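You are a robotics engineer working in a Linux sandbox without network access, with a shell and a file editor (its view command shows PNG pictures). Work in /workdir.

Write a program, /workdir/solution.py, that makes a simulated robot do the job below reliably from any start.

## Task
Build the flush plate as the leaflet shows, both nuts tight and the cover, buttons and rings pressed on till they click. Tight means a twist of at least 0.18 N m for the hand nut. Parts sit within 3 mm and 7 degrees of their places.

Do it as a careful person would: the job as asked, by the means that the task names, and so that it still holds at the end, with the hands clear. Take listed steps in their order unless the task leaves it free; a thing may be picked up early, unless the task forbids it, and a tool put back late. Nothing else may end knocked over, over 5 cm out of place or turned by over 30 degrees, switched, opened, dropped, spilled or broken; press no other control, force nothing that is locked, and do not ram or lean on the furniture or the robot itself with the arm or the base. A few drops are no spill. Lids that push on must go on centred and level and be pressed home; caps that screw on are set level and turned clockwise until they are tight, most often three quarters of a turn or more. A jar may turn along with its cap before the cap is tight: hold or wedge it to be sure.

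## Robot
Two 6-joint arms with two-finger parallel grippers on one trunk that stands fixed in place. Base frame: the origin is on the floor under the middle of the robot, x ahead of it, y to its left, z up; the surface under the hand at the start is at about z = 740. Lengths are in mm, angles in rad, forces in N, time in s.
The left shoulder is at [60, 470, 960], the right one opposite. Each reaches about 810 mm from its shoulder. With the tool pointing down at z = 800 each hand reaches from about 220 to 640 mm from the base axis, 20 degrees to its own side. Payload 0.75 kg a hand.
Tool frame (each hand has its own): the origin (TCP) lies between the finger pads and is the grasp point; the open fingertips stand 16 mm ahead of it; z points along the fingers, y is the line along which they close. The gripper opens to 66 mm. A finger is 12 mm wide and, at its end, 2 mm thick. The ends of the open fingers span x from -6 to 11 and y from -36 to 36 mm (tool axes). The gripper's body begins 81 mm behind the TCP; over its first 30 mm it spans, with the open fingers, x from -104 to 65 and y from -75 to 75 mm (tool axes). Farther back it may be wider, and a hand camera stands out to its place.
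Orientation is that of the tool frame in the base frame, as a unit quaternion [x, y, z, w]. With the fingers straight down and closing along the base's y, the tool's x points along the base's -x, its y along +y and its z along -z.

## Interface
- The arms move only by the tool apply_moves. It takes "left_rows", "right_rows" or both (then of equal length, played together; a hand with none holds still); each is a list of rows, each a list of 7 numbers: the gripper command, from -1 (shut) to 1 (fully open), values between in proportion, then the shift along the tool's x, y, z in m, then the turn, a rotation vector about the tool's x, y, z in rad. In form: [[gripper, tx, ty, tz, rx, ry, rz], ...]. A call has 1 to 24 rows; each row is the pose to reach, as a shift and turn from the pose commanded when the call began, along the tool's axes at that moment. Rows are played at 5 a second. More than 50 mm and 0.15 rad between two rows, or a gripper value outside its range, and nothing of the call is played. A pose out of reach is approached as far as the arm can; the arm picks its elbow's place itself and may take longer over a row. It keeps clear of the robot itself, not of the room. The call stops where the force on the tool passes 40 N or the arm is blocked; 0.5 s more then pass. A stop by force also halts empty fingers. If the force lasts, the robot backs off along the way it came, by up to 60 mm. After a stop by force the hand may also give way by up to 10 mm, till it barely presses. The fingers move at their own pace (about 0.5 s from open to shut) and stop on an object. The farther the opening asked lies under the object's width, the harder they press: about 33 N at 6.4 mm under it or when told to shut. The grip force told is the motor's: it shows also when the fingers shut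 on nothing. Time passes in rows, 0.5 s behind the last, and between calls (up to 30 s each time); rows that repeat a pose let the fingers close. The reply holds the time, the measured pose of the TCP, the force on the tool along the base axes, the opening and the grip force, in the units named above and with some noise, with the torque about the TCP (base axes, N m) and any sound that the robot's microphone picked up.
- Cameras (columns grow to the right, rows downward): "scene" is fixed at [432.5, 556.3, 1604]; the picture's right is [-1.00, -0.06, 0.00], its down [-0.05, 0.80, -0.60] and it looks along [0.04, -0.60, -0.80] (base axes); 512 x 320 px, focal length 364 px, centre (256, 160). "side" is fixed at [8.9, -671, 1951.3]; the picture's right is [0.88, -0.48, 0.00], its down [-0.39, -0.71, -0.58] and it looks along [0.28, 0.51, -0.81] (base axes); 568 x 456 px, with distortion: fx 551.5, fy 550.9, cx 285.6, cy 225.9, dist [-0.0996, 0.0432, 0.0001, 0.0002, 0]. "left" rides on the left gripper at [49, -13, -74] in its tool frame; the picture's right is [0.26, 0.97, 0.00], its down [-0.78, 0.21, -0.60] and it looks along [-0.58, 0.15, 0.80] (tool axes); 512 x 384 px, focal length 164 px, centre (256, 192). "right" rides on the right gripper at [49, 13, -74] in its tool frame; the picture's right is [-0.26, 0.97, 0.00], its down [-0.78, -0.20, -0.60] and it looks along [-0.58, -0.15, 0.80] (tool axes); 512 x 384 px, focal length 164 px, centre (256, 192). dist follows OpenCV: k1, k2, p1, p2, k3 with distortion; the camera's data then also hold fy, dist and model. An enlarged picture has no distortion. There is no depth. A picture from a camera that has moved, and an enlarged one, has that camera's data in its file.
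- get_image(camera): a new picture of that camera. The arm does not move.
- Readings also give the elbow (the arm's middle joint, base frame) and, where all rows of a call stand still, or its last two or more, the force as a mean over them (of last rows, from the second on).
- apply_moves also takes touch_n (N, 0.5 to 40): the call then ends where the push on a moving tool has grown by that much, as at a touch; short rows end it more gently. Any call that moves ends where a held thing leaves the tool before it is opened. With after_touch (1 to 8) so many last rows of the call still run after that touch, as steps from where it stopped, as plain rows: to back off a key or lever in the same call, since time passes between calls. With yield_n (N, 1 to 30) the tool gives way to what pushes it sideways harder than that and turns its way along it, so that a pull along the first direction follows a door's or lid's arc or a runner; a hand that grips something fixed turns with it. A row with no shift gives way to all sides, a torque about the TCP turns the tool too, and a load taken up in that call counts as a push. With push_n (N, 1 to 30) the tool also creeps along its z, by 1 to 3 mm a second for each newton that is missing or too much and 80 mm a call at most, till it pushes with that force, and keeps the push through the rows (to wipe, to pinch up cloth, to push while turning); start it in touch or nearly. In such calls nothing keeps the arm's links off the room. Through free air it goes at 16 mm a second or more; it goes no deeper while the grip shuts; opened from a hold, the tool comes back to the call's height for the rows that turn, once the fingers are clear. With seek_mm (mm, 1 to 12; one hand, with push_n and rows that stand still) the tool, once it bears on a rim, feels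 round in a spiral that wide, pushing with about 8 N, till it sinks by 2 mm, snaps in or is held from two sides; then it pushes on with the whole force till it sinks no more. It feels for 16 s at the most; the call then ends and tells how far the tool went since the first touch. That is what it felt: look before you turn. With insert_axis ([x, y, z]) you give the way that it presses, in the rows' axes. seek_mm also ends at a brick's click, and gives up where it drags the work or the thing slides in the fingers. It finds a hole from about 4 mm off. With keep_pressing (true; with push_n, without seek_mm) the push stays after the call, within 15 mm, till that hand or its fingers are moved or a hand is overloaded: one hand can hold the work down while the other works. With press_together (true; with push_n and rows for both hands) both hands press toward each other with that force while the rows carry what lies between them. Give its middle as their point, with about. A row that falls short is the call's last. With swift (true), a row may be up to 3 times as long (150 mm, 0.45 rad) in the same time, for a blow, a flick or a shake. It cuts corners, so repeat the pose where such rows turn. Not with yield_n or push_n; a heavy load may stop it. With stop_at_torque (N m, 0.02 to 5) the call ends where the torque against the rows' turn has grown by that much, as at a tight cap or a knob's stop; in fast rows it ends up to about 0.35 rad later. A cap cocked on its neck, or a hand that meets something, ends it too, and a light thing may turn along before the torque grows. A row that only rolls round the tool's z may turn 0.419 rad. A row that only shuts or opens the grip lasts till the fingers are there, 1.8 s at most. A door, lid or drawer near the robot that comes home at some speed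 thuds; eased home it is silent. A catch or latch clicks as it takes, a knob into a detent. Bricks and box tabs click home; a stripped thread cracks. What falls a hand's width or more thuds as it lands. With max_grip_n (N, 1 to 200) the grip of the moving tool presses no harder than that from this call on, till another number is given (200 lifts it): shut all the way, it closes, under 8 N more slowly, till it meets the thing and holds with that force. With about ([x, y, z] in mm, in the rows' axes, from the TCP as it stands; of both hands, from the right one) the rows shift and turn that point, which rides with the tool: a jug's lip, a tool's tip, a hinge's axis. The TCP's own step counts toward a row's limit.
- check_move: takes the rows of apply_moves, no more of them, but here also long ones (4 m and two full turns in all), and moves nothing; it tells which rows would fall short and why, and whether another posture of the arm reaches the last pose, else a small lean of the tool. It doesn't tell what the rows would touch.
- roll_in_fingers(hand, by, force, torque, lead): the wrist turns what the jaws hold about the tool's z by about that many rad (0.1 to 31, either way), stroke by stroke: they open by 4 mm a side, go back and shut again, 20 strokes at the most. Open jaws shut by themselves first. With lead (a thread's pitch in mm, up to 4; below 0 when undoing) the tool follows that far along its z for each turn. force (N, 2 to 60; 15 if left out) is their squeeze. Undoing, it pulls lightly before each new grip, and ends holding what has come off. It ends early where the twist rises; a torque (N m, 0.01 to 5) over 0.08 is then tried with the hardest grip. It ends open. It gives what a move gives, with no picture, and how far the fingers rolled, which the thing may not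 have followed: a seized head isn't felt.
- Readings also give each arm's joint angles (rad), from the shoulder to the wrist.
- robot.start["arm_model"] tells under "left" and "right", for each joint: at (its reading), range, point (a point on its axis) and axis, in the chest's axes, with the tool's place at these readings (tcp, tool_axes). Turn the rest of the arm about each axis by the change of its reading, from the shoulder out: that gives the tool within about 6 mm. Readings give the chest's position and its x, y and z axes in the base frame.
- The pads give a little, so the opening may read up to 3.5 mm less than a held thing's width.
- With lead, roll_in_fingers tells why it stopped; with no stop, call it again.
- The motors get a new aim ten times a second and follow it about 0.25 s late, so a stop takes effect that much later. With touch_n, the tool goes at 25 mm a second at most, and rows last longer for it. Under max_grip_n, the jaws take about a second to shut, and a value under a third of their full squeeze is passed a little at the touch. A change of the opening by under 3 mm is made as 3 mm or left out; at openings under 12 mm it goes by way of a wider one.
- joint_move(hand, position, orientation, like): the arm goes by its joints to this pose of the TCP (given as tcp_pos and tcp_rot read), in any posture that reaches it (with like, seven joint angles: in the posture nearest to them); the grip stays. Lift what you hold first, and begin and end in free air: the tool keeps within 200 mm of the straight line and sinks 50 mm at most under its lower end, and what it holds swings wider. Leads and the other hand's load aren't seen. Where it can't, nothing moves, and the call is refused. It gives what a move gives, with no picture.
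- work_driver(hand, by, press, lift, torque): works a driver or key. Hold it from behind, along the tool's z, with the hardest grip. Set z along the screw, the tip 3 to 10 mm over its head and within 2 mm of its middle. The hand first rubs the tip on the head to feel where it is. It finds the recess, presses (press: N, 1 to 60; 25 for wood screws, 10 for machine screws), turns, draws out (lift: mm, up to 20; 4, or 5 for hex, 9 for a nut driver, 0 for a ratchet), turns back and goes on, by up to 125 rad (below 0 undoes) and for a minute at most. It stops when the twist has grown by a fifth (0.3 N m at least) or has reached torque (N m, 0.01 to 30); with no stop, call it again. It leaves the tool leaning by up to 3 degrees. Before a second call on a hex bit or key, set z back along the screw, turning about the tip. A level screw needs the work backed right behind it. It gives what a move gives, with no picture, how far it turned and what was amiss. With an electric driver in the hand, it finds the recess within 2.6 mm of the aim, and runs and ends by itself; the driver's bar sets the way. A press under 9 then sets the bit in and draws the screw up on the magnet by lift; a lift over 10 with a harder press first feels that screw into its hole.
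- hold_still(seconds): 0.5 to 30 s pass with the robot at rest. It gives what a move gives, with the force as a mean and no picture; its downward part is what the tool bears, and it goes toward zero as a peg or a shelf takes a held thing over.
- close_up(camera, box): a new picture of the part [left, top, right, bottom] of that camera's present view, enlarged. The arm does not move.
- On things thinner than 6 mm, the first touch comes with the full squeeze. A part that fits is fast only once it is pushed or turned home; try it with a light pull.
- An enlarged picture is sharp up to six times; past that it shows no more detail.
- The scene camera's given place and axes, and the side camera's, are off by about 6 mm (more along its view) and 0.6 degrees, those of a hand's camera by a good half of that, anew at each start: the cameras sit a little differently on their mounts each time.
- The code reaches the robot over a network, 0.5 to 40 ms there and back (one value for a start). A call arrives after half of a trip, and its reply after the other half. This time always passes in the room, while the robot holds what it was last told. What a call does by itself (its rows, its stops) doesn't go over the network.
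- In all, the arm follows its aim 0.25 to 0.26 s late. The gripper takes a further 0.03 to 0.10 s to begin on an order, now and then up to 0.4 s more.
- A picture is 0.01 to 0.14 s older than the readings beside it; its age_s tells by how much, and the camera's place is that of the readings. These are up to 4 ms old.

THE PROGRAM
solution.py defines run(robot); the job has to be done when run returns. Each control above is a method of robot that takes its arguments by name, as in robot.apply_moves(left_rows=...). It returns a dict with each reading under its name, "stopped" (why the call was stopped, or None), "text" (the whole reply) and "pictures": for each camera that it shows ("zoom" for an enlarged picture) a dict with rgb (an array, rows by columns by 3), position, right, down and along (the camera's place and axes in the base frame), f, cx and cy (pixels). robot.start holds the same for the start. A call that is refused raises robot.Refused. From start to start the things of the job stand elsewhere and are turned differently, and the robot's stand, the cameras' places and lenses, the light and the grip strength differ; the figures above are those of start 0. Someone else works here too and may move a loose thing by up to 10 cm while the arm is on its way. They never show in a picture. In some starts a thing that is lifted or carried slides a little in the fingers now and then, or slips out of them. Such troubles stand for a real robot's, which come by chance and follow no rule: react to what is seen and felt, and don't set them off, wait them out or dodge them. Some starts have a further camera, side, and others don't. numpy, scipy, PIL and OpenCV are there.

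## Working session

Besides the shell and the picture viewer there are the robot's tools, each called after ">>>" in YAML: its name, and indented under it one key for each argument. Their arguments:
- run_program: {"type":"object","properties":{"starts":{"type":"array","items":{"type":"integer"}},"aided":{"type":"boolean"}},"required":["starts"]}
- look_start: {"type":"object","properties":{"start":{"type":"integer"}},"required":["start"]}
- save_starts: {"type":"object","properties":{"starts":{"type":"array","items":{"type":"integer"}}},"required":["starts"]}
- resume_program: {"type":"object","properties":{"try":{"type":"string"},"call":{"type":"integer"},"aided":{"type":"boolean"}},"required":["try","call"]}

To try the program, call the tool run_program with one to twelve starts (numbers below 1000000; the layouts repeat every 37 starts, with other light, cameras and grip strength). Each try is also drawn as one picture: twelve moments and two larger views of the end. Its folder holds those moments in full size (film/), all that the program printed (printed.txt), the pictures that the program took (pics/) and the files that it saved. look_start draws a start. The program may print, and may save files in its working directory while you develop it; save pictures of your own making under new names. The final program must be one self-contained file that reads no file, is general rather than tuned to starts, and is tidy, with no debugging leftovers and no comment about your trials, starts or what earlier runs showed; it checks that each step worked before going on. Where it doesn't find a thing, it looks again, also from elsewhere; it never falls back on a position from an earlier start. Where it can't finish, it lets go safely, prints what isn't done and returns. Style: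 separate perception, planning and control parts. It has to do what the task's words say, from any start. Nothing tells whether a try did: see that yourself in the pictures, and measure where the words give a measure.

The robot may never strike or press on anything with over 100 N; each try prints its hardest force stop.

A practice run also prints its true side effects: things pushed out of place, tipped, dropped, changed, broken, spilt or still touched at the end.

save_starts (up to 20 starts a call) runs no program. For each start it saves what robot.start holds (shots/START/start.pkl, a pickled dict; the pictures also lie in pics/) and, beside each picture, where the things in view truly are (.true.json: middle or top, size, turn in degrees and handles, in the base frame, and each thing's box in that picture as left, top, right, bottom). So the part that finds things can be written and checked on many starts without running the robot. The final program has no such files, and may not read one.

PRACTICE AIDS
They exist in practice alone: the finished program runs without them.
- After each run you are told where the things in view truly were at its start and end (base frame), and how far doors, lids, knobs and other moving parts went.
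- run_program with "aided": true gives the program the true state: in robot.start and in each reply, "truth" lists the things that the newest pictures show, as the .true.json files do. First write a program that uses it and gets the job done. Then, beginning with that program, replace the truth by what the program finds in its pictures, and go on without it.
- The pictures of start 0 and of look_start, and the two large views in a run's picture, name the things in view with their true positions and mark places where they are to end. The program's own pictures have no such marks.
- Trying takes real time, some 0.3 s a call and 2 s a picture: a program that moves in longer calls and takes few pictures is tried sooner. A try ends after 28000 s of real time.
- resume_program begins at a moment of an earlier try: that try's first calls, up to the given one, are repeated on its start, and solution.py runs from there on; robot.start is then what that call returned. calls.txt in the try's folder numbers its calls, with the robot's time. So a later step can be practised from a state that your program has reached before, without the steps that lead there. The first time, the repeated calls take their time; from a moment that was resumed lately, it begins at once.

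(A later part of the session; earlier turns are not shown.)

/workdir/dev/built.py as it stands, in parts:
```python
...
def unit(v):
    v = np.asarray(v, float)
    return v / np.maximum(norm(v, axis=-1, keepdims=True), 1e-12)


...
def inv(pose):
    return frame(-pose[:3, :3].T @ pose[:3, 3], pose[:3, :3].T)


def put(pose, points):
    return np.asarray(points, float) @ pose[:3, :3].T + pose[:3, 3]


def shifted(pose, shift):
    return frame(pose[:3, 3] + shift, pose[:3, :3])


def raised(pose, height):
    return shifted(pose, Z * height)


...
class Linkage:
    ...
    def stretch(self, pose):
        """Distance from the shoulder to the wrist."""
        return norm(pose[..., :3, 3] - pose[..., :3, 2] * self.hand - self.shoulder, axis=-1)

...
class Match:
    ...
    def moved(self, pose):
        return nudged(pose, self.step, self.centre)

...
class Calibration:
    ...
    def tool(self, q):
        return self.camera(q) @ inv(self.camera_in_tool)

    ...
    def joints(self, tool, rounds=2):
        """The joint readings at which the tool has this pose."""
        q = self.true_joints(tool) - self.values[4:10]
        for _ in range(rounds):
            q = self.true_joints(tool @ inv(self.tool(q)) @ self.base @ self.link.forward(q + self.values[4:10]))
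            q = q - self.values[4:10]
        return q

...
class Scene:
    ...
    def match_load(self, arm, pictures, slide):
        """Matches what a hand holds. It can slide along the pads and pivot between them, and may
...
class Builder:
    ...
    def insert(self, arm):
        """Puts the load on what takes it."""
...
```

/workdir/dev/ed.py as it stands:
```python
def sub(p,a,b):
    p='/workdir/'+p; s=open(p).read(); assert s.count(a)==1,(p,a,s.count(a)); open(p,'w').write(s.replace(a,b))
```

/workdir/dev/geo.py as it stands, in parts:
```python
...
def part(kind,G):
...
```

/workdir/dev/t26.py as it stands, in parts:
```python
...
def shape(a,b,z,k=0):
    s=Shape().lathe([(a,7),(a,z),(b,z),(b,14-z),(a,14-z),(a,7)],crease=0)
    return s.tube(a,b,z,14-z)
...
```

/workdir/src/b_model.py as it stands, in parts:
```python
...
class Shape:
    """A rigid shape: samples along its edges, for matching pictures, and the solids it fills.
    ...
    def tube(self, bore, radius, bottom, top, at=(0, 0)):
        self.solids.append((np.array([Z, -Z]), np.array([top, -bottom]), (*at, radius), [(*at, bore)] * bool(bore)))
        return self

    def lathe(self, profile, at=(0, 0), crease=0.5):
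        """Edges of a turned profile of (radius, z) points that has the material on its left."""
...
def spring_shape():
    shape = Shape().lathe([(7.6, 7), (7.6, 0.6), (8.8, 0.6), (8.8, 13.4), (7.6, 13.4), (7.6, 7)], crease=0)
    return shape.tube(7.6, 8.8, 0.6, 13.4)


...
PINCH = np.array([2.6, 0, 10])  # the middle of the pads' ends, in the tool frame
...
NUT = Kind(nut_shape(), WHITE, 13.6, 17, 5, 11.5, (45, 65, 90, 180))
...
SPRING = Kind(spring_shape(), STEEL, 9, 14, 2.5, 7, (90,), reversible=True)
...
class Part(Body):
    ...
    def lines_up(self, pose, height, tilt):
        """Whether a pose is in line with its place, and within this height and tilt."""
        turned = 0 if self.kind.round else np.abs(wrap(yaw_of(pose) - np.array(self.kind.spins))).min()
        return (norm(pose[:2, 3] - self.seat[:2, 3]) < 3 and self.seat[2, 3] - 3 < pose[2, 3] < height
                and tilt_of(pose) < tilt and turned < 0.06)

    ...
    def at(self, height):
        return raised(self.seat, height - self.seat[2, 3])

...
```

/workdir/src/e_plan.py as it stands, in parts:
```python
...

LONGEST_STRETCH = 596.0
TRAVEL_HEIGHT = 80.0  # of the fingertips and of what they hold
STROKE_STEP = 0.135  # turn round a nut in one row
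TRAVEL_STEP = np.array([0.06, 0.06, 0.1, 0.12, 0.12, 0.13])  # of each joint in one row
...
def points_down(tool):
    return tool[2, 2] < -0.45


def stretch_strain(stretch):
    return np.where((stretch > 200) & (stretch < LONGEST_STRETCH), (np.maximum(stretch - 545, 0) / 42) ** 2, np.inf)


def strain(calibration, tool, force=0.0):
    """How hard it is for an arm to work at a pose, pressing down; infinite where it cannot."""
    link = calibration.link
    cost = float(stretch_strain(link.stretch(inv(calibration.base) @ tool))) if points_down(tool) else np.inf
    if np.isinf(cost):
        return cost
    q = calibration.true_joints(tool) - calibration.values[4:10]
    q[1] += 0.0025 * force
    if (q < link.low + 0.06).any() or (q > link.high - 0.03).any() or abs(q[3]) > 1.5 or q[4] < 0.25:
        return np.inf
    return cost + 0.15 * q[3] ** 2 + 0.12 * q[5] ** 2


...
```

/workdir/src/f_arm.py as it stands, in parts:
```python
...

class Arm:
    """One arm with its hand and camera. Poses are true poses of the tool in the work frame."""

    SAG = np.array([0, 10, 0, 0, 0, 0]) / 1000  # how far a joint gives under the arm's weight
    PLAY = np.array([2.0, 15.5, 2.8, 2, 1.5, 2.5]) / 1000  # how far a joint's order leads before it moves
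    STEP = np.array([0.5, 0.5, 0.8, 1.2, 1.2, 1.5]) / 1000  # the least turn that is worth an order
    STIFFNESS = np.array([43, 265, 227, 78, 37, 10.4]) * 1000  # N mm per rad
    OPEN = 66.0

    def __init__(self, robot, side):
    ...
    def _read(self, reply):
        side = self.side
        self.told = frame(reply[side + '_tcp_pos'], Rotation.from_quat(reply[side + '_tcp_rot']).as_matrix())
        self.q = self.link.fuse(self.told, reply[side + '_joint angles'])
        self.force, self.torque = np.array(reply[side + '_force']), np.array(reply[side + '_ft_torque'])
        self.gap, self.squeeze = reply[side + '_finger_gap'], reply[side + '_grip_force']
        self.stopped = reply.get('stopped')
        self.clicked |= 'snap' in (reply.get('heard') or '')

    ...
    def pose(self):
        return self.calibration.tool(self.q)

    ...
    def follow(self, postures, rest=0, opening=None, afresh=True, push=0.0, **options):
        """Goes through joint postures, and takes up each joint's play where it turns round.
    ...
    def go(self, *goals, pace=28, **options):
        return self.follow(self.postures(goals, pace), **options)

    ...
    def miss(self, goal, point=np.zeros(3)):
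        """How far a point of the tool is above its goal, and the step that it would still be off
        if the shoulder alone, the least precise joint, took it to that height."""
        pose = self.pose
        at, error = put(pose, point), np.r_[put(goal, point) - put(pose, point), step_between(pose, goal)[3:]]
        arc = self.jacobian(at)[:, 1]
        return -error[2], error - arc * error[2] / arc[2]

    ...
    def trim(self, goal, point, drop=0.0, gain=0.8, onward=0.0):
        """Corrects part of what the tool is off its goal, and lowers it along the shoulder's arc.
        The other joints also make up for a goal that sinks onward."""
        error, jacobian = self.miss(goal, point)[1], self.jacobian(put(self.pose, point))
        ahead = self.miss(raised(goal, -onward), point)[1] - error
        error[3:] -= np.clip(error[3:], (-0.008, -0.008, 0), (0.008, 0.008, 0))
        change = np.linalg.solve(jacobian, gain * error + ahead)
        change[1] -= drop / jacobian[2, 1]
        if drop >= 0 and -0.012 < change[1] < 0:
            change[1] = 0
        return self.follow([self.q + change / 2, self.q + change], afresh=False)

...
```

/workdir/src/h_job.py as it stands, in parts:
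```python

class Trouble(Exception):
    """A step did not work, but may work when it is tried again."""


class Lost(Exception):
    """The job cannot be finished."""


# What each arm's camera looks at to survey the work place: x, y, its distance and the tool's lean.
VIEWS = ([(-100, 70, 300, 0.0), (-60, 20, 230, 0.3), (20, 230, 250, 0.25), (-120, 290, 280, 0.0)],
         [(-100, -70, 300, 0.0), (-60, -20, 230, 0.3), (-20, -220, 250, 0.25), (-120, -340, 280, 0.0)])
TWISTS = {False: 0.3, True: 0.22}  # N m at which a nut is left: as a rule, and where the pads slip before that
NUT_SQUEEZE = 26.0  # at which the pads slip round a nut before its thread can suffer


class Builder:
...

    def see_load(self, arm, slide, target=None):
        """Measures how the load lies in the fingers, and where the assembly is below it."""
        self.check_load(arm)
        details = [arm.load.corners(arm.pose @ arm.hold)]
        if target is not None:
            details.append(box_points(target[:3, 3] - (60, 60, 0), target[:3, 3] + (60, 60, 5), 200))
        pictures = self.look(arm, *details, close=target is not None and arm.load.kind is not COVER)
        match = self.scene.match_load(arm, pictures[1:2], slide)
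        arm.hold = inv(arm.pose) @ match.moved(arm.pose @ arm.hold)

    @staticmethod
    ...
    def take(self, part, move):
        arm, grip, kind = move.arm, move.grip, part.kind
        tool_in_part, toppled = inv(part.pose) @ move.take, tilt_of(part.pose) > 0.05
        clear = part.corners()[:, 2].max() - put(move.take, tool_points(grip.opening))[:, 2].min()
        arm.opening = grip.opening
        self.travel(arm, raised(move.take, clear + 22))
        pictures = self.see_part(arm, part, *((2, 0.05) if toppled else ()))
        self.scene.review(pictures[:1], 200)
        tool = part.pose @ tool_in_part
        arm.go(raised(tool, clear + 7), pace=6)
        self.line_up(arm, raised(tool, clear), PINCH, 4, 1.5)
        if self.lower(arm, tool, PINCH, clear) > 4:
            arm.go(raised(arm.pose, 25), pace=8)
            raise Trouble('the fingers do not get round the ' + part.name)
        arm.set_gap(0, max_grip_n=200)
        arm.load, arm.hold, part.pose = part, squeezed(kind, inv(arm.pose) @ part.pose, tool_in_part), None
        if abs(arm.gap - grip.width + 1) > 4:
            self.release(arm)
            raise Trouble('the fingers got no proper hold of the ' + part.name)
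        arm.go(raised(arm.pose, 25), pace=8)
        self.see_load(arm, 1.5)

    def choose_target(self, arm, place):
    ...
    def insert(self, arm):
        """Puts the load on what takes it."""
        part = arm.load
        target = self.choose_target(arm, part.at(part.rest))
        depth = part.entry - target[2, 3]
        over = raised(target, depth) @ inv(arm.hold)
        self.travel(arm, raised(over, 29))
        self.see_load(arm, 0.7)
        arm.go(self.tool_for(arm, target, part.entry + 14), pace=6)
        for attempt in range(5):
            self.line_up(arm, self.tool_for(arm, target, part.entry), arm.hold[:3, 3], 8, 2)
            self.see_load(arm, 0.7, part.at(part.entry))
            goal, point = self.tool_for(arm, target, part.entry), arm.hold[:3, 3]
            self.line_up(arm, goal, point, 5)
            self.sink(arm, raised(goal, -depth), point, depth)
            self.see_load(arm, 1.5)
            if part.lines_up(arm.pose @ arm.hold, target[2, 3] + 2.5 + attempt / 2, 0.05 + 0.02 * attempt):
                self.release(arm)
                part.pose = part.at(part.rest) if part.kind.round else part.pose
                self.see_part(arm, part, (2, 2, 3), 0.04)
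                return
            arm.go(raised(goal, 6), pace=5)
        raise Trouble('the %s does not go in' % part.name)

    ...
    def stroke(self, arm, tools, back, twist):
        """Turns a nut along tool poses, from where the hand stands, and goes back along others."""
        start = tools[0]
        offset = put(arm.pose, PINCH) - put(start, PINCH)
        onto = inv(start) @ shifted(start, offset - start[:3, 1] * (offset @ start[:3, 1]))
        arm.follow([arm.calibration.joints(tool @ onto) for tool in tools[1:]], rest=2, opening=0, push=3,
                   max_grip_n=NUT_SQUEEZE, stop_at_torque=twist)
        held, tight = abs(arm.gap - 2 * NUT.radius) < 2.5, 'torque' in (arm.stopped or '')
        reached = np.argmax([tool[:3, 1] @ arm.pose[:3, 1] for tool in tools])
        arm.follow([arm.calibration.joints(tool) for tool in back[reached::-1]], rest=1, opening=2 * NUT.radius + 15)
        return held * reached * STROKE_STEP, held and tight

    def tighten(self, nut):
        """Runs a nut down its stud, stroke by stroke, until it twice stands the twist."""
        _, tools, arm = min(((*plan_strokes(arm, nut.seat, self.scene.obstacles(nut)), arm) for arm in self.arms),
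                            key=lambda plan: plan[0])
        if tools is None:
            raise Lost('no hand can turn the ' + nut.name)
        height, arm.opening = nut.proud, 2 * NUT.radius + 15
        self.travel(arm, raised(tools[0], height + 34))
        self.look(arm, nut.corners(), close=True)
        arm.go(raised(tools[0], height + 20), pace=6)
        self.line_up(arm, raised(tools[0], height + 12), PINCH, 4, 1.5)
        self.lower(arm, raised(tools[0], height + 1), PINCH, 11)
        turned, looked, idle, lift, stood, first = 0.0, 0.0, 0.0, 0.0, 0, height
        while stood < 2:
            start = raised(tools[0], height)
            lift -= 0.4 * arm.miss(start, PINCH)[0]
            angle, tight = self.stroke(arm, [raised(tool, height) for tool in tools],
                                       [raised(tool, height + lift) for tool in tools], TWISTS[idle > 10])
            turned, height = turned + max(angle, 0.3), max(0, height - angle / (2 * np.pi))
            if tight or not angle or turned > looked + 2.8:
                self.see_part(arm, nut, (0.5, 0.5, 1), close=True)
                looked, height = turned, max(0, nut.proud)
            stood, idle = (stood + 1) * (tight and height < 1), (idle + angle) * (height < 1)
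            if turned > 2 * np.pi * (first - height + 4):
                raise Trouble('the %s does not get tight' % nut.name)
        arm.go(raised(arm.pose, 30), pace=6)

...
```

```bash
cd /workdir/dev; cp -r ../src /tmp/src_ctx7; python - <<'E'
from ed import sub
sub('src/b_model.py','''    shape = Shape().lathe([(7.6, 7), (7.6, 0.6), (8.8, 0.6), (8.8, 13.4), (7.6, 13.4), (7.6, 7)], crease=0)
    return shape.tube(7.6, 8.8, 0.6, 13.4)''','''    """The tube whose outline is nearest to that of the coils."""
    bore, radius, bottom, top = 7.45, 8.65, 0.75, 13.25
    profile = [(bore, 7), (bore, bottom), (radius, bottom), (radius, top), (bore, top), (bore, 7)]
    return Shape().lathe(profile, crease=0).tube(bore, radius, bottom, top)''')
sub('src/h_job.py','''    def see_load(self, arm, slide, target=None):
        """Measures how the load lies in the fingers, and where the assembly is below it."""''','''    def see_load(self, arm, slide, target=None, nearer=0.0):
        """Measures how the load lies in the fingers, and where the assembly is below it. The load
        may be known to be nearer to the camera than it looks."""''')
sub('src/h_job.py','''        match = self.scene.match_load(arm, pictures[1:2], slide)
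        arm.hold = inv(arm.pose) @ match.moved(arm.pose @ arm.hold)
''','''        seen = self.scene.match_load(arm, pictures[1:2], slide).moved(arm.pose @ arm.hold)
        arm.hold = inv(arm.pose) @ shifted(seen, nearer * unit(pictures[1].pose[:3, 3] - seen[:3, 3]))
''')
sub('src/h_job.py','''        depth = part.entry - target[2, 3]
''','''        depth, nearer = part.entry - target[2, 3], 0.0
''')
sub('src/h_job.py','''            self.see_load(arm, 0.7, part.at(part.entry))
''','''            self.see_load(arm, 0.7, part.at(part.entry), nearer)
''')
sub('src/h_job.py','''            self.see_load(arm, 1.5)
            if part.lines_up(arm.pose @ arm.hold, target[2, 3] + 2.5 + attempt / 2, 0.05 + 0.02 * attempt):''','''            self.see_load(arm, 1.5, nearer=nearer)
            reached = arm.pose @ arm.hold
            if part.lines_up(reached, target[2, 3] + 2.5 + attempt / 2, 0.05 + 0.02 * attempt):''')
sub('src/h_job.py','''                return
            arm.go(raised(goal, 6), pace=5)''','''                return
            if part.kind is SPRING and abs(part.entry - reached[2, 3]) < 6:
                # Coils show their distance poorly; standing on the rod, the spring's height tells it.
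                nearer += np.clip(2 * (part.entry - reached[2, 3]), -2.5, 2.5)
            arm.go(raised(goal, 6), pace=5)''')
# tightening
sub('src/h_job.py','TWISTS = {False: 0.3, True: 0.22}','TWISTS = {False: 0.24, True: 0.19}')
sub('src/h_job.py','NUT_SQUEEZE = 26.0','NUT_SQUEEZE = 28.0')
sub('src/h_job.py','''        offset = put(arm.pose, PINCH) - put(start, PINCH)
''','''        offset = (put(arm.pose, PINCH) - put(start, PINCH)).clip(-3, 3)
''')
sub('src/h_job.py','''        held, tight = abs(arm.gap - 2 * NUT.radius) < 2.5, 'torque' in (arm.stopped or '')
        reached = np.argmax([tool[:3, 1] @ arm.pose[:3, 1] for tool in tools])
        arm.follow([arm.calibration.joints(tool) for tool in back[reached::-1]], rest=1, opening=2 * NUT.radius + 15)
        return held * reached * STROKE_STEP, held and tight
''','''        if abs(arm.gap - 2 * NUT.radius) > 2.5:
            arm.opening = arm.gap + 6
            arm.go(raised(arm.pose, 30), pace=6)
            raise Trouble('the fingers came off the nut')
        tight = 'torque' in (arm.stopped or '')
        reached = np.argmax([tool[:3, 1] @ arm.pose[:3, 1] for tool in tools])
        arm.follow([arm.calibration.joints(tool) for tool in back[reached::-1]], rest=1, opening=NUT_OPENING)
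        return reached * STROKE_STEP, tight
''')
sub('src/h_job.py','nut.proud, 2 * NUT.radius + 15','nut.proud, NUT_OPENING')
sub('src/h_job.py','''before its thread can suffer
''','''before its thread can suffer
NUT_OPENING = 2 * NUT.radius + 15
''')
# reach
sub('src/f_arm.py','''        self.stopped = reply.get('stopped')
''','''        self.stopped, self.fell_short = reply.get('stopped'), any('out of reach' in key for key in reply)
''')
sub('src/f_arm.py','''        error, jacobian = self.miss(goal, point)[1]''','''        if self.fell_short:
            raise Trouble('the %s arm cannot reach its goal' % self.side)
        error, jacobian = self.miss(goal, point)[1]''')
sub('src/h_job.py','''

class Trouble(Exception):
    """A step did not work, but may work when it is tried again."""


class Lost(Exception):
    """The job cannot be finished."""

''','''
''')
sub('src/f_arm.py','''class Arm:
''','''class Trouble(Exception):
    """A step did not work, but may work when it is tried again."""


class Lost(Exception):
    """The job cannot be finished."""


class Arm:
''')
sub('src/e_plan.py','''    link = calibration.link
    cost = float(stretch_strain(link.stretch(inv(calibration.base) @ tool))) if points_down(tool) else np.inf
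    if np.isinf(cost):
        return cost
''','''    link, in_base = calibration.link, inv(calibration.base) @ tool
    cost = float(stretch_strain(link.stretch(in_base))) if points_down(tool) else np.inf
    if np.isinf(cost) or put(in_base, -Z * link.hand)[0] < NEAREST_WRIST:
        return np.inf
''')
sub('src/e_plan.py','''LONGEST_STRETCH = 596.0
''','''LONGEST_STRETCH = 596.0
NEAREST_WRIST = 200.0  # along the base's x, to stay clear of the trunk
''')
E
python build.py; head -12 ../src/h_job.py; grep -n "left the tool" -B8 -A12 ../runs/035_start0/o.txt | cut -c1-150 | head -50
```

```text
# What each arm's camera looks at to survey the work place: x, y, its distance and the tool's lean.
VIEWS = ([(-100, 70, 300, 0.0), (-60, 20, 230, 0.3), (20, 230, 250, 0.25), (-120, 290, 280, 0.0)],
         [(-100, -70, 300, 0.0), (-60, -20, 230, 0.3), (-20, -220, 250, 0.25), (-120, -340, 280, 0.0)])
TWISTS = {False: 0.24, True: 0.19}  # N m at which a nut is left: as a rule, and where the pads slip before that
NUT_SQUEEZE = 28.0  # at which the pads slip round a nut before its thread can suffer
NUT_OPENING = 2 * NUT.radius + 15


class Builder:
    """The skills that build the flush plate."""
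347-     truth large trim ring [-2. 41. 47.] yaw -90.0 tilt 0 [41. 52.]
348-[651] FIT small trim ring cpu 72 02:51:22 clock None
349-[651] TAKE small trim ring right tilt 5 w 47.3 cost 0.5 from [-109.11 -152.97   -0.08] to [  0. -42.  44.]
350-[656]   part small trim ring [ 0.5   0.61 -0.38  0.45  0.76 -0.  ] share 0.82 n 793 [-108.61 -152.36   -0.46]
351-     truth small trim ring [-110. -154.    5.] yaw 165.0 tilt 0 [ 0. 11.]
352-[658]     up 1 h 4.1 [-0.77  0.48  0.    3.55 -8.65 -3.85]
353-[660]     low 2 h 1.0 [  0.92   1.07   0.    10.88 -10.52  -2.02] Fz 4.3
354-[664]   held [-0.45 -0.24 -0.26 -3.91 -2.1   0.58] share 0.86 n 798 at [-103.5  -153.25   28.16] axis [-5.24 -6.71] gap 45.6
355:   STOP stopped in row 10 (right hand): the held thing left the tool; the commanded pose is now the measured one F [0.4 0.2 0.7] T [-0.04 -0.04  0
356:Trying again: the right arm did not get through: stopped in row 10 (right hand): the held thing left the tool; the commanded pose is now the measu
357-   LOSE small trim ring
358-[665] SURVEY 0
359-    search SMALL_RING  3.0s 0.73 [-27 -76  46] t1
360-    search SMALL_RING  2.2s 0.73 [-27 -76  46] t1
361-[714] CLOSER [-26.65 -75.74  51.73] 58.65
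362-    search SMALL_RING  0.2s 0.59 [-27 -76  46] t1
363-    search SMALL_RING toppled 1.9s 0.59 [-27 -76  46] t1 | 0.59 [-27 -76  46] t1 | 0.59 [-27 -76  46] t1
364-[724] TAKE small trim ring right tilt 5 w 47.3 cost 0.5 from [-26.82 -75.75  45.79] to [  0. -42.  44.]
365-[727]   part small trim ring [ 0.22 -0.17 -0.49  2.4  -3.15 -0.  ] share 0.84 n 1051 [-26.59 -75.91  45.29]
366-     truth small trim ring [-28. -76.  52.] yaw 166.0 tilt 0 [46. 57.]
367-[729]     up 1 h 2.6 [ 0.23  0.39  0.    6.77 -3.74 -0.06]
368-[732]     low 3 h -0.1 [-0.52 -0.23  0.    6.85 -3.02 -1.92] Fz 3.0
```

```bash
cd /workdir; cat > solution.py <<'E'
import sys,os; sys.path.insert(0,'/workdir/dev')
from job import *
def run(robot):
    n=int(os.getcwd().split('start')[-1])
    drops={0:{'red push rod':1,'blue push rod':1,'spring on the red rod':1,'spring on the blue rod':1},
           1:{'far hand nut':1,'near hand nut':1,'large flush button':1,'small flush button':1,'large trim ring':1,'small trim ring':1}}.get(n,{})
    go(robot,drops=drops,goon=True)
E
```

```text
(no output)
```

>>> run_program:
  starts: [11,3,17,18,21,22,0,1]
  aided: true

```text
start 11: the program ran to its end; ended at 1014 s after 786 calls; force stops 0; side effects: none; picture: runs/040_start11/film.png
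truly, at the start (base frame, mm): cross brace middle [557.0, 305.0, 764.0], turned -90.0 degrees; red push rod middle [465.0, 279.0, 766.0], turned 2.0 degrees; return spring middle [480.0, 377.0, 756.0], turned -104.0 degrees; blue push rod middle [407.0, 316.0, 766.0], turned -49.0 degrees; return spring middle [330.0, 90.0, 756.0], turned -14.0 degrees; hand nut middle [440.0, 359.0, 757.0], turned 14.0 degrees; large flush button middle [315.0, -7.0, 761.0], turned 167.0 degrees; hand nut middle [343.0, 358.0, 757.0], turned -46.0 degrees; small flush button middle [289.0, -90.0, 761.0], turned -101.0 degrees; cover plate middle [446.0, -169.0, 767.0], turned -90.0 degrees; large trim ring middle [467.0, 230.0, 754.0], turned -90.0 degrees; small trim ring middle [291.0, -226.0, 754.0], turned 82.0 degrees; back plate middle [422.0, 65.0, 769.0], turned -90.0 degrees; flush plate leaflet middle [584.0, -5.0, 897.0], turned -90.0 degrees; flush plate board middle [452.0, 55.0, 749.0], turned -90.0 degrees; guest soap middle [335.0, -330.0, 751.0], turned -90.0 degrees
truly, at the end (base frame, mm): cross brace middle [422.0, 66.0, 762.0], turned -90.0 degrees; red push rod middle [422.0, 108.0, 774.0], turned -26.0 degrees; return spring middle [421.0, 23.0, 774.0], turned -145.0 degrees; blue push rod middle [422.0, 23.0, 774.0], turned -61.0 degrees; return spring middle [421.0, 108.0, 774.0], turned 7.0 degrees; hand nut middle [464.0, 66.0, 775.0], turned -60.0 degrees; large flush button middle [422.0, 108.0, 793.0], turned 155.0 degrees; hand nut middle [380.0, 65.0, 775.0], turned -149.0 degrees; small flush button middle [422.0, 23.0, 793.0], turned -83.0 degrees; cover plate middle [422.0, 66.0, 777.0], turned -90.0 degrees; large trim ring middle [422.0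, 108.0, 796.0], turned -71.0 degrees; small trim ring middle [422.0, 24.0, 796.0], turned 127.0 degrees; guest soap middle [335.0, -330.0, 751.0], turned -90.0 degrees; green guest tray left front ear middle [322.0, -458.0, 741.0], turned to -0.0 degrees (shut 90.0, open 0.0); green guest tray left inner wall middle [398.0, -412.0, 741.0], turned to -0.0 degrees (shut 90.0, open 0.0); lip balm tin middle [418.0, -330.0, 750.0], turned -90.0 degrees
truly, parts that move: green guest tray left inner wall turns from 90 (shut) to 0 (open) degrees: -0 at the start, -0 to -0 on the way, -0 at the end; green guest tray left front ear turns from 90 (shut) to 0 (open) degrees: -0 at the start, -0 to -0 on the way, -0 at the end
The flush plate is built.;  calls 786 MB 298

start 3: the program ran to its end; ended at 979 s after 738 calls; force stops 0; side effects: none; picture: runs/040_start3/film.png
truly, at the start (base frame, mm): cross brace middle [557.0, 155.0, 764.0], turned -90.0 degrees; red push rod middle [315.0, -174.0, 766.0], turned 48.0 degrees; return spring middle [296.0, 46.0, 756.0], turned 87.0 degrees; blue push rod middle [436.0, 199.0, 766.0], turned 131.0 degrees; return spring middle [290.0, 234.0, 756.0], turned 98.0 degrees; hand nut middle [296.0, -28.0, 757.0], turned -73.0 degrees; large flush button middle [322.0, -235.0, 761.0], turned -90.0 degrees; hand nut middle [289.0, 142.0, 757.0], turned 135.0 degrees; small flush button middle [339.0, -295.0, 761.0], turned -117.0 degrees; cover plate middle [446.0, -319.0, 767.0], turned -90.0 degrees; large trim ring middle [431.0, 66.0, 754.0], turned -148.0 degrees; small trim ring middle [299.0, -399.0, 754.0], turned -141.0 degrees; flush plate leaflet middle [583.0, -155.0, 897.0], turned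 -90.0 degrees; back plate middle [422.0, -85.0, 769.0], turned -90.0 degrees; flush plate board middle [452.0, -95.0, 749.0], turned -90.0 degrees; guest soap middle [335.0, -480.0, 751.0], turned -90.0 degrees
truly, at the end (base frame, mm): cross brace middle [422.0, -84.0, 762.0], turned -90.0 degrees; red push rod middle [422.0, -42.0, 774.0], turned 56.0 degrees; return spring middle [422.0, -43.0, 774.0], turned 79.0 degrees; return spring middle [422.0, -126.0, 774.0], turned -169.0 degrees; hand nut middle [464.0, -84.0, 775.0], turned -105.0 degrees; large flush button middle [422.0, -42.0, 793.0], turned -82.0 degrees; hand nut middle [380.0, -84.0, 775.0], turned 78.0 degrees; small flush button middle [422.0, -126.0, 793.0], turned -94.0 degrees; cover plate middle [422.0, -84.0, 777.0], turned -90.0 degrees; large trim ring middle [422.0, -42.0, 796.0], turned -163.0 degrees; small trim ring middle [422.0, -126.0, 796.0], turned -100.0 degrees; guest soap middle [335.0, -480.0, 751.0], turned -90.0 degrees; lip balm tin middle [418.0, -480.0, 750.0], turned -90.0 degrees; hand lotion middle [505.0, -480.0, 776.0], turned -90.0 degrees; green guest tray left inner wall middle [398.0, -562.0, 741.0], turned to -0.0 degrees (shut 90.0, open 0.0); green guest tray left wall top middle [398.0, -585.0, 741.0], turned to -0.0 degrees (shut 90.0, open 0.0)
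truly, parts that move: green guest tray left inner wall turns from 90 (shut) to 0 (open) degrees: -0 at the start, -0 to -0 on the way, -0 at the end; green guest tray left wall top turns from 90 (shut) to 0 (open) degrees: -0 at the start, -0 to -0 on the way, -0 at the end; green guest tray left front ear turns from 90 (shut) to 0 (open) degrees: -0 at the start, -0 to -0 on the way, -0 at the end
The flush plate is built.;  calls 738 MB 292

start 17: the program ran to its end; ended at 1023 s after 754 calls; force stops 0; side effects: none; picture: runs/040_start17/film.png
truly, at the start (base frame, mm): cross brace middle [607.0, 205.0, 764.0], turned -90.0 degrees; red push rod middle [535.0, 77.0, 766.0], turned -92.0 degrees; return spring middle [328.0, -92.0, 756.0], turned 178.0 degrees; blue push rod middle [410.0, 279.0, 766.0], turned -17.0 degrees; return spring middle [466.0, 275.0, 756.0], turned 116.0 degrees; hand nut middle [332.0, 246.0, 757.0], turned 106.0 degrees; large flush button middle [332.0, -145.0, 761.0], turned -95.0 degrees; hand nut middle [484.0, 215.0, 757.0], turned 39.0 degrees; small flush button middle [372.0, -258.0, 761.0], turned -90.0 degrees; cover plate middle [496.0, -269.0, 767.0], turned -90.0 degrees; large trim ring middle [344.0, 10.0, 754.0], turned -60.0 degrees; small trim ring middle [332.0, -327.0, 754.0], turned 167.0 degrees; back plate middle [472.0, -35.0, 769.0], turned -90.0 degrees; flush plate leaflet middle [634.0, -105.0, 897.0], turned -90.0 degrees; flush plate board middle [502.0, -45.0, 749.0], turned -90.0 degrees; guest soap middle [385.0, -430.0, 751.0], turned -90.0 degrees
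truly, at the end (base frame, mm): cross brace middle [472.0, -35.0, 762.0], turned -90.0 degrees; return spring middle [471.0, 7.0, 774.0], turned -165.0 degrees; blue push rod middle [472.0, -77.0, 774.0], turned 28.0 degrees; return spring middle [472.0, -77.0, 774.0], turned 156.0 degrees; large flush button middle [471.0, 7.0, 793.0], turned -93.0 degrees; hand nut middle [514.0, -35.0, 775.0], turned 26.0 degrees; small flush button middle [472.0, -77.0, 793.0], turned -71.0 degrees; cover plate middle [472.0, -35.0, 777.0], turned -90.0 degrees; large trim ring middle [472.0, 7.0, 796.0], turned -45.0 degrees; small trim ring middle [472.0, -77.0, 796.0], turned -173.0 degrees; guest soap middle [385.0, -430.0, 751.0], turned -90.0 degrees; lip balm tin middle [468.0, -430.0, 750.0], turned -90.0 degrees; green guest tray left front ear middle [372.0, -558.0, 741.0], turned to -0.0 degrees (shut 90.0, open 0.0); green guest tray left inner wall middle [448.0, -512.0, 741.0], turned to -0.0 degrees (shut 90.0, open 0.0); green guest tray left wall top middle [448.0, -535.0, 741.0], turned to -0.0 degrees (shut 90.0, open 0.0); green guest tray left outer wall middle [448.0, -558.0, 741.0], turned to 0.0 degrees (shut 90.0, open 0.0)
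truly, parts that move: green guest tray left inner wall turns from 90 (shut) to 0 (open) degrees: -0 at the start, -0 to -0 on the way, -0 at the end; green guest tray left front ear turns from 90 (shut) to 0 (open) degrees: -0 at the start, -0 to -0 on the way, -0 at the end; green guest tray left wall top turns from 90 (shut) to 0 (open) degrees: -0 at the start, -0 to -0 on the way, -0 at the end; green guest tray left outer wall turns from 90 (shut) to 0 (open) degrees: 0 at the start, 0 to 0 on the way, 0 at the end
The flush plate is built.;  calls 754 MB 284

start 18: the program ran to its end; ended at 988 s after 729 calls; force stops 0; side effects: none; picture: runs/040_start18/film.png
truly, at the start (base frame, mm): cross brace middle [607.0, 255.0, 764.0], turned -90.0 degrees; red push rod middle [322.0, -7.0, 766.0], turned 175.0 degrees; return spring middle [335.0, 152.0, 756.0], turned 82.0 degrees; blue push rod middle [354.0, 93.0, 766.0], turned -29.0 degrees; return spring middle [456.0, 140.0, 756.0], turned -174.0 degrees; hand nut middle [365.0, -88.0, 757.0], turned -132.0 degrees; large flush button middle [368.0, 25.0, 761.0], turned 6.0 degrees; hand nut middle [416.0, 219.0, 757.0], turned -5.0 degrees; small flush button middle [346.0, -174.0, 761.0], turned 148.0 degrees; cover plate middle [496.0, -219.0, 767.0], turned -90.0 degrees; large trim ring middle [517.0, 180.0, 754.0], turned -90.0 degrees; small trim ring middle [357.0, -291.0, 754.0], turned 127.0 degrees; back plate middle [472.0, 15.0, 769.0], turned -90.0 degrees; flush plate leaflet middle [634.0, -55.0, 897.0], turned -90.0 degrees; flush plate board middle [502.0, 5.0, 749.0], turned -90.0 degrees; guest soap middle [385.0, -380.0, 751.0], turned -90.0 degrees
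truly, at the end (base frame, mm): cross brace middle [475.0, 11.0, 762.0], turned -90.0 degrees; red push rod middle [475.0, 53.0, 774.0], turned -166.0 degrees; return spring middle [475.0, -31.0, 774.0], turned 69.0 degrees; blue push rod middle [475.0, -30.0, 774.0], turned -47.0 degrees; return spring middle [475.0, 53.0, 774.0], turned -172.0 degrees; hand nut middle [517.0, 12.0, 775.0], turned -145.0 degrees; large flush button middle [475.0, 53.0, 793.0], turned -5.0 degrees; hand nut middle [433.0, 12.0, 775.0], turned -75.0 degrees; small flush button middle [475.0, -30.0, 793.0], turned 147.0 degrees; cover plate middle [475.0, 12.0, 777.0], turned -90.0 degrees; large trim ring middle [475.0, 54.0, 796.0], turned -86.0 degrees; small trim ring middle [475.0, -30.0, 796.0], turned 157.0 degrees; guest soap middle [385.0, -380.0, 751.0], turned -90.0 degrees; green guest tray left front ear middle [372.0, -508.0, 741.0], turned to -0.0 degrees (shut 90.0, open 0.0); lip balm tin middle [468.0, -380.0, 750.0], turned -90.0 degrees; green guest tray left inner wall middle [448.0, -462.0, 741.0], turned to -0.0 degrees (shut 90.0, open 0.0)
truly, parts that move: green guest tray left inner wall turns from 90 (shut) to 0 (open) degrees: -0 at the start, -0 to -0 on the way, -0 at the end; green guest tray left back ear turns from 90 (shut) to 0 (open) degrees: 0 at the start, 0 to 0 on the way, 0 at the end; green guest tray left front ear turns from 90 (shut) to 0 (open) degrees: -0 at the start, -0 to -0 on the way, -0 at the end; green guest tray left outer wall turns from 90 (shut) to 0 (open) degrees: 0 at the start, 0 to 0 on the way, 0 at the end; green guest tray front wall turns from 90 (shut) to 0 (open) degrees: -0 at the start, -0 to -0 on the way,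 -0 at the end; green guest tray left wall top turns from 90 (shut) to 0 (open) degrees: -0 at the start, -0 to -0 on the way, -0 at the end
The flush plate is built.;  calls 729 MB 307

start 21: the program ran to its end; ended at 1160 s after 876 calls; force stops 0; side effects: none; picture: runs/040_start21/film.png
truly, at the start (base frame, mm): cross brace middle [557.0, 255.0, 764.0], turned -90.0 degrees; red push rod middle [264.0, 20.0, 766.0], turned 38.0 degrees; return spring middle [315.0, 65.0, 756.0], turned -81.0 degrees; blue push rod middle [325.0, 189.0, 766.0], turned -143.0 degrees; return spring middle [328.0, 321.0, 756.0], turned -1.0 degrees; hand nut middle [293.0, -23.0, 757.0], turned -84.0 degrees; large flush button middle [282.0, -137.0, 761.0], turned -111.0 degrees; hand nut middle [302.0, 137.0, 757.0], turned -132.0 degrees; small flush button middle [288.0, -203.0, 761.0], turned 77.0 degrees; cover plate middle [446.0, -219.0, 767.0], turned -90.0 degrees; large trim ring middle [432.0, 187.0, 754.0], turned 8.0 degrees; small trim ring middle [322.0, -281.0, 754.0], turned -90.0 degrees; flush plate leaflet middle [584.0, -55.0, 897.0], turned -90.0 degrees; back plate middle [422.0, 15.0, 769.0], turned -90.0 degrees; flush plate board middle [452.0, 5.0, 749.0], turned -90.0 degrees; guest soap middle [335.0, -380.0, 751.0], turned -90.0 degrees
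truly, at the end (base frame, mm): cross brace middle [424.0, 10.0, 762.0], turned -90.0 degrees; red push rod middle [424.0, 53.0, 774.0], turned 59.0 degrees; return spring middle [425.0, 53.0, 774.0], turned -63.0 degrees; blue push rod middle [424.0, -32.0, 774.0], turned -139.0 degrees; return spring middle [424.0, -32.0, 774.0], turned -14.0 degrees; hand nut middle [466.0, 10.0, 775.0], turned -119.0 degrees; large flush button middle [424.0, 53.0, 793.0], turned -95.0 degrees; hand nut middle [382.0, 10.0, 775.0], turned -156.0 degrees; small flush button middle [424.0, -32.0, 793.0], turned 75.0 degrees; cover plate middle [424.0, 10.0, 777.0], turned -90.0 degrees; large trim ring middle [424.0, 52.0, 796.0], turned -2.0 degrees; small trim ring middle [424.0, -32.0, 796.0], turned -74.0 degrees; guest soap middle [335.0, -380.0, 751.0], turned -90.0 degrees; lip balm tin middle [418.0, -380.0, 750.0], turned -90.0 degrees; green guest tray left front ear middle [322.0, -508.0, 741.0], turned to -0.0 degrees (shut 90.0, open 0.0); green guest tray left inner wall middle [398.0, -462.0, 741.0], turned to -0.0 degrees (shut 90.0, open 0.0)
truly, parts that move: green guest tray left inner wall turns from 90 (shut) to 0 (open) degrees: -0 at the start, -0 to -0 on the way, -0 at the end; green guest tray left front ear turns from 90 (shut) to 0 (open) degrees: -0 at the start, -0 to -0 on the way, -0 at the end
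The flush plate is built.;  calls 876 MB 307

start 22: the program ran to its end; ended at 1042 s after 738 calls; force stops 0; side effects: none; picture: runs/040_start22/film.png
truly, at the start (base frame, mm): cross brace middle [657.0, 255.0, 764.0], turned -90.0 degrees; red push rod middle [441.0, 31.0, 766.0], turned 89.0 degrees; return spring middle [386.0, 278.0, 756.0], turned -36.0 degrees; blue push rod middle [417.0, -13.0, 766.0], turned 167.0 degrees; return spring middle [570.0, 275.0, 756.0], turned 153.0 degrees; hand nut middle [386.0, -51.0, 757.0], turned -130.0 degrees; large flush button middle [406.0, -140.0, 761.0], turned -171.0 degrees; hand nut middle [366.0, 108.0, 757.0], turned -33.0 degrees; small flush button middle [388.0, -205.0, 761.0], turned -27.0 degrees; cover plate middle [546.0, -219.0, 767.0], turned -90.0 degrees; large trim ring middle [440.0, 198.0, 754.0], turned 140.0 degrees; small trim ring middle [422.0, -281.0, 754.0], turned -90.0 degrees; back plate middle [522.0, 15.0, 769.0], turned -90.0 degrees; guest soap middle [435.0, -380.0, 751.0], turned -90.0 degrees; flush plate board middle [552.0, 5.0, 749.0], turned -90.0 degrees; flush plate leaflet middle [684.0, -55.0, 897.0], turned -90.0 degrees
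truly, at the end (base frame, mm): cross brace middle [521.0, 15.0, 762.0], turned -90.0 degrees; return spring middle [522.0, -28.0, 774.0], turned -138.0 degrees; blue push rod middle [521.0, -28.0, 774.0], turned 172.0 degrees; return spring middle [521.0, 57.0, 774.0], turned 131.0 degrees; hand nut middle [563.0, 14.0, 775.0], turned -161.0 degrees; large flush button middle [522.0, 57.0, 793.0], turned -150.0 degrees; small flush button middle [521.0, -28.0, 793.0], turned 3.0 degrees; cover plate middle [521.0, 14.0, 777.0], turned -90.0 degrees; large trim ring middle [522.0, 56.0, 796.0], turned 158.0 degrees; small trim ring middle [521.0, -28.0, 796.0], turned -74.0 degrees; guest soap middle [435.0, -380.0, 751.0], turned -90.0 degrees; green guest tray left front ear middle [422.0, -508.0, 741.0], turned to -0.0 degrees (shut 90.0, open 0.0); lip balm tin middle [518.0, -380.0, 750.0], turned -90.0 degrees; green guest tray left inner wall middle [498.0, -462.0, 741.0], turned to -0.0 degrees (shut 90.0, open 0.0); green guest tray left wall top middle [498.0, -485.0, 741.0], turned to -0.0 degrees (shut 90.0, open 0.0); green guest tray left outer wall middle [498.0, -508.0, 741.0], turned to 0.0 degrees (shut 90.0, open 0.0)
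truly, parts that move: green guest tray left inner wall turns from 90 (shut) to 0 (open) degrees: -0 at the start, -0 to -0 on the way, -0 at the end; green guest tray left front ear turns from 90 (shut) to 0 (open) degrees: -0 at the start, -0 to -0 on the way, -0 at the end; green guest tray left outer wall turns from 90 (shut) to 0 (open) degrees: 0 at the start, 0 to 0 on the way, 0 at the end; green guest tray left wall top turns from 90 (shut) to 0 (open) degrees: -0 at the start, -0 to -0 on the way, -0 at the end
The flush plate is built.;  calls 738 MB 287

start 0: the program ran to its end; ended at 1345 s after 1075 calls; force stops 0; side effects: none; picture: runs/040_start0/film.png
truly, at the start (base frame, mm): cross brace middle [607.0, 205.0, 764.0], turned -90.0 degrees; red push rod middle [332.0, 282.0, 766.0], turned 106.0 degrees; return spring middle [508.0, 207.0, 756.0], turned 100.0 degrees; blue push rod middle [313.0, 41.0, 766.0], turned 135.0 degrees; return spring middle [397.0, 259.0, 756.0], turned -23.0 degrees; hand nut middle [460.0, 227.0, 757.0], turned 3.0 degrees; large flush button middle [347.0, -109.0, 761.0], turned 161.0 degrees; hand nut middle [335.0, 102.0, 757.0], turned -98.0 degrees; small flush button middle [329.0, -274.0, 761.0], turned 102.0 degrees; cover plate middle [496.0, -269.0, 767.0], turned -90.0 degrees; large trim ring middle [517.0, 130.0, 754.0], turned -90.0 degrees; small trim ring middle [363.0, -188.0, 754.0], turned 165.0 degrees; back plate middle [472.0, -35.0, 769.0], turned -90.0 degrees; flush plate leaflet middle [633.0, -105.0, 897.0], turned -90.0 degrees; flush plate board middle [502.0, -45.0, 749.0], turned -90.0 degrees; guest soap middle [385.0, -430.0, 751.0], turned -90.0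 degrees
truly, at the end (base frame, mm): cross brace middle [470.0, -36.0, 762.0], turned -90.0 degrees; red push rod middle [471.0, 6.0, 774.0], turned 107.0 degrees; blue push rod middle [471.0, -78.0, 774.0], turned 123.0 degrees; return spring middle [471.0, 6.0, 774.0], turned -50.0 degrees; hand nut middle [429.0, -36.0, 775.0], turned -57.0 degrees; large flush button middle [471.0, 6.0, 793.0], turned 167.0 degrees; hand nut middle [513.0, -36.0, 775.0], turned -126.0 degrees; small flush button middle [471.0, -78.0, 793.0], turned 124.0 degrees; cover plate middle [471.0, -36.0, 777.0], turned -90.0 degrees; large trim ring middle [471.0, 6.0, 796.0], turned -89.0 degrees; small trim ring middle [471.0, -78.0, 796.0], turned 169.0 degrees; guest soap middle [385.0, -430.0, 751.0], turned -90.0 degrees; lip balm tin middle [468.0, -430.0, 750.0], turned -90.0 degrees; green guest tray left front ear middle [372.0, -558.0, 741.0], turned to -0.0 degrees (shut 90.0, open 0.0); green guest tray left inner wall middle [448.0, -512.0, 741.0], turned to -0.0 degrees (shut 90.0, open 0.0); green guest tray left wall top middle [448.0, -535.0, 741.0], turned to -0.0 degrees (shut 90.0, open 0.0)
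truly, parts that move: green guest tray left inner wall turns from 90 (shut) to 0 (open) degrees: -0 at the start, -0 to -0 on the way, -0 at the end; green guest tray left front ear turns from 90 (shut) to 0 (open) degrees: -0 at the start, -0 to -0 on the way, -0 at the end; green guest tray left wall top turns from 90 (shut) to 0 (open) degrees: -0 at the start, -0 to -0 on the way, -0 at the end
The flush plate is built.;  calls 1075 MB 334

start 1: the program ran to its end; ended at 1567 s after 1291 calls; force stops 0; side effects: none; picture: runs/040_start1/film.png
truly, at the start (base frame, mm): cross brace middle [607.0, 305.0, 764.0], turned -90.0 degrees; red push rod middle [397.0, 347.0, 766.0], turned -174.0 degrees; return spring middle [402.0, 204.0, 756.0], turned -54.0 degrees; blue push rod middle [328.0, 66.0, 766.0], turned 12.0 degrees; return spring middle [316.0, 132.0, 756.0], turned -144.0 degrees; hand nut middle [322.0, 313.0, 757.0], turned 12.0 degrees; large flush button middle [328.0, -33.0, 761.0], turned -28.0 degrees; hand nut middle [321.0, 227.0, 757.0], turned -119.0 degrees; small flush button middle [374.0, 114.0, 761.0], turned -88.0 degrees; cover plate middle [496.0, -169.0, 767.0], turned -90.0 degrees; large trim ring middle [448.0, 331.0, 754.0], turned 88.0 degrees; small trim ring middle [344.0, -174.0, 754.0], turned 57.0 degrees; guest soap middle [385.0, -330.0, 751.0], turned -90.0 degrees; lip balm tin middle [468.0, -330.0, 750.0], turned -90.0 degrees; flush plate leaflet middle [634.0, -5.0, 897.0], turned -90.0 degrees; hand lotion middle [555.0, -330.0, 776.0], turned -90.0 degrees
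truly, at the end (base frame, mm): cross brace middle [473.0, 65.0, 762.0], turned -91.0 degrees; red push rod middle [472.0, 107.0, 774.0], turned 160.0 degrees; return spring middle [473.0, 106.0, 774.0], turned -48.0 degrees; blue push rod middle [472.0, 22.0, 774.0], turned 30.0 degrees; return spring middle [472.0, 23.0, 774.0], turned -121.0 degrees; hand nut middle [431.0, 65.0, 775.0], turned -29.0 degrees; large flush button middle [472.0, 107.0, 793.0], turned -105.0 degrees; hand nut middle [515.0, 65.0, 775.0], turned -149.0 degrees; small flush button middle [472.0, 22.0, 793.0], turned -88.0 degrees; cover plate middle [473.0, 65.0, 777.0], turned -90.0 degrees; large trim ring middle [472.0, 107.0, 796.0], turned 80.0 degrees; small trim ring middle [473.0, 23.0, 796.0], turned 41.0 degrees; guest soap middle [385.0, -330.0, 751.0], turned -90.0 degrees; green guest tray left front ear middle [372.0, -458.0, 741.0], turned to -0.0 degrees (shut 90.0, open 0.0); green guest tray left inner wall middle [448.0, -412.0, 741.0], turned to -0.0 degrees (shut 90.0, open 0.0); green guest tray left wall top middle [448.0, -435.0, 741.0], turned to -0.0 degrees (shut 90.0, open 0.0)
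truly, parts that move: green guest tray left inner wall turns from 90 (shut) to 0 (open) degrees: -0 at the start, -0 to -0 on the way, -0 at the end; green guest tray left front ear turns from 90 (shut) to 0 (open) degrees: -0 at the start, -0 to -0 on the way, -0 at the end; green guest tray left wall top turns from 90 (shut) to 0 (open) degrees: -0 at the start, -0 to -0 on the way, -0 at the end
The flush plate is built.;  calls 1291 MB 371
```

```bash
cd /workdir; python dev/summ.py 040 | cut -c1-210; grep -h "DROP" runs/040*/o.txt
```

```text
040_start0 built takes 16 maxcost 4.3 rubs 1 nuts ['26deg z18. n27 0.54/-0.15 0.00/-0.18', '28deg z18. n13 2.97/-0.28 0.41/-0.24'] cpu ['154']
         HEARD 'thud'
      Trying again: the left arm did not get through: dropped.
      Trying again: the right arm did not get through: dropped.
      Trying again: the left arm did not get through: dropped.
      Trying again: the left arm did not get through: dropped.
040_start1 built takes 19 maxcost 5.3 rubs 5 nuts [] cpu ['263']
      Trying again: the left arm did not get through: dropped.
      Trying again: the left arm did not get through: dropped.
      Trying again: the left arm did not get through: dropped.
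      Trying again: the left arm did not get through: dropped.
      Trying again: the left arm did not get through: dropped.
      Trying again: the right arm did not get through: dropped.
040_start11 built takes 13 maxcost 1.9 rubs 5 nuts ['29deg z18. n20 1.62/-0.2 0.00/-0.28', '32deg z18. n13 2.83/-0.19 0.27/-0.15'] cpu ['99']
      Trying again: the left arm did not get through: stopped in row 5 (left hand): the held thing left the tool; the commanded pose is 
040_start17 built takes 12 maxcost 2.1 rubs 4 nuts ['26deg z18. n27 0.68/-0.16 0.00/-0.11', '23deg z18. n13 2.43/-0.12 0.27/-0.24'] cpu ['93']
040_start18 built takes 12 maxcost 1.6 rubs 2 nuts ['28deg z18. n30 0.27/-0.4 0.27/-0.34', '29deg z18. n14 0.41/-0.21 0.00/-0.2'] cpu ['90']
040_start21 built takes 13 maxcost 1.0 rubs 14 nuts ['45deg z18. n25 1.08/-0.27 0.00/-0.4', '28deg z18. n14 0.27/-0.17 0.27/-0.19'] cpu ['107']
      Trying again: the spring on the blue rod is not where it was expected.
040_start22 built takes 12 maxcost 2.2 rubs 1 nuts ['30deg z18. n30 0.54/-0.31 0.27/-0.22', '29deg z18. n22 0.14/-0.21 0.14/-0.39'] cpu ['84']
040_start3 built takes 12 maxcost 3.5 rubs 4 nuts ['31deg z18. n19 1.76/-0.38 0.14/-0.23', '29deg z18. n13 2.70/-0.14 0.14/-0.34'] cpu ['93']
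   DROP red push rod [-123.19  293.53   83.81]
   DROP blue push rod [-97.8   34.52  80.3 ]
   DROP spring on the red rod [ 32.03 152.2   79.74]
   DROP spring on the blue rod [-82.87  -4.9   99.15]
   DROP far hand nut [-37.93  66.03  92.02]
   DROP near hand nut [-65.6   94.46  90.77]
   DROP large flush button [-71.93 -43.7   82.87]
   DROP small flush button [-31.69 -11.2   83.83]
   DROP large trim ring [-14.24 211.01  84.42]
   DROP small trim ring [-16.88 -78.1   88.97]
```

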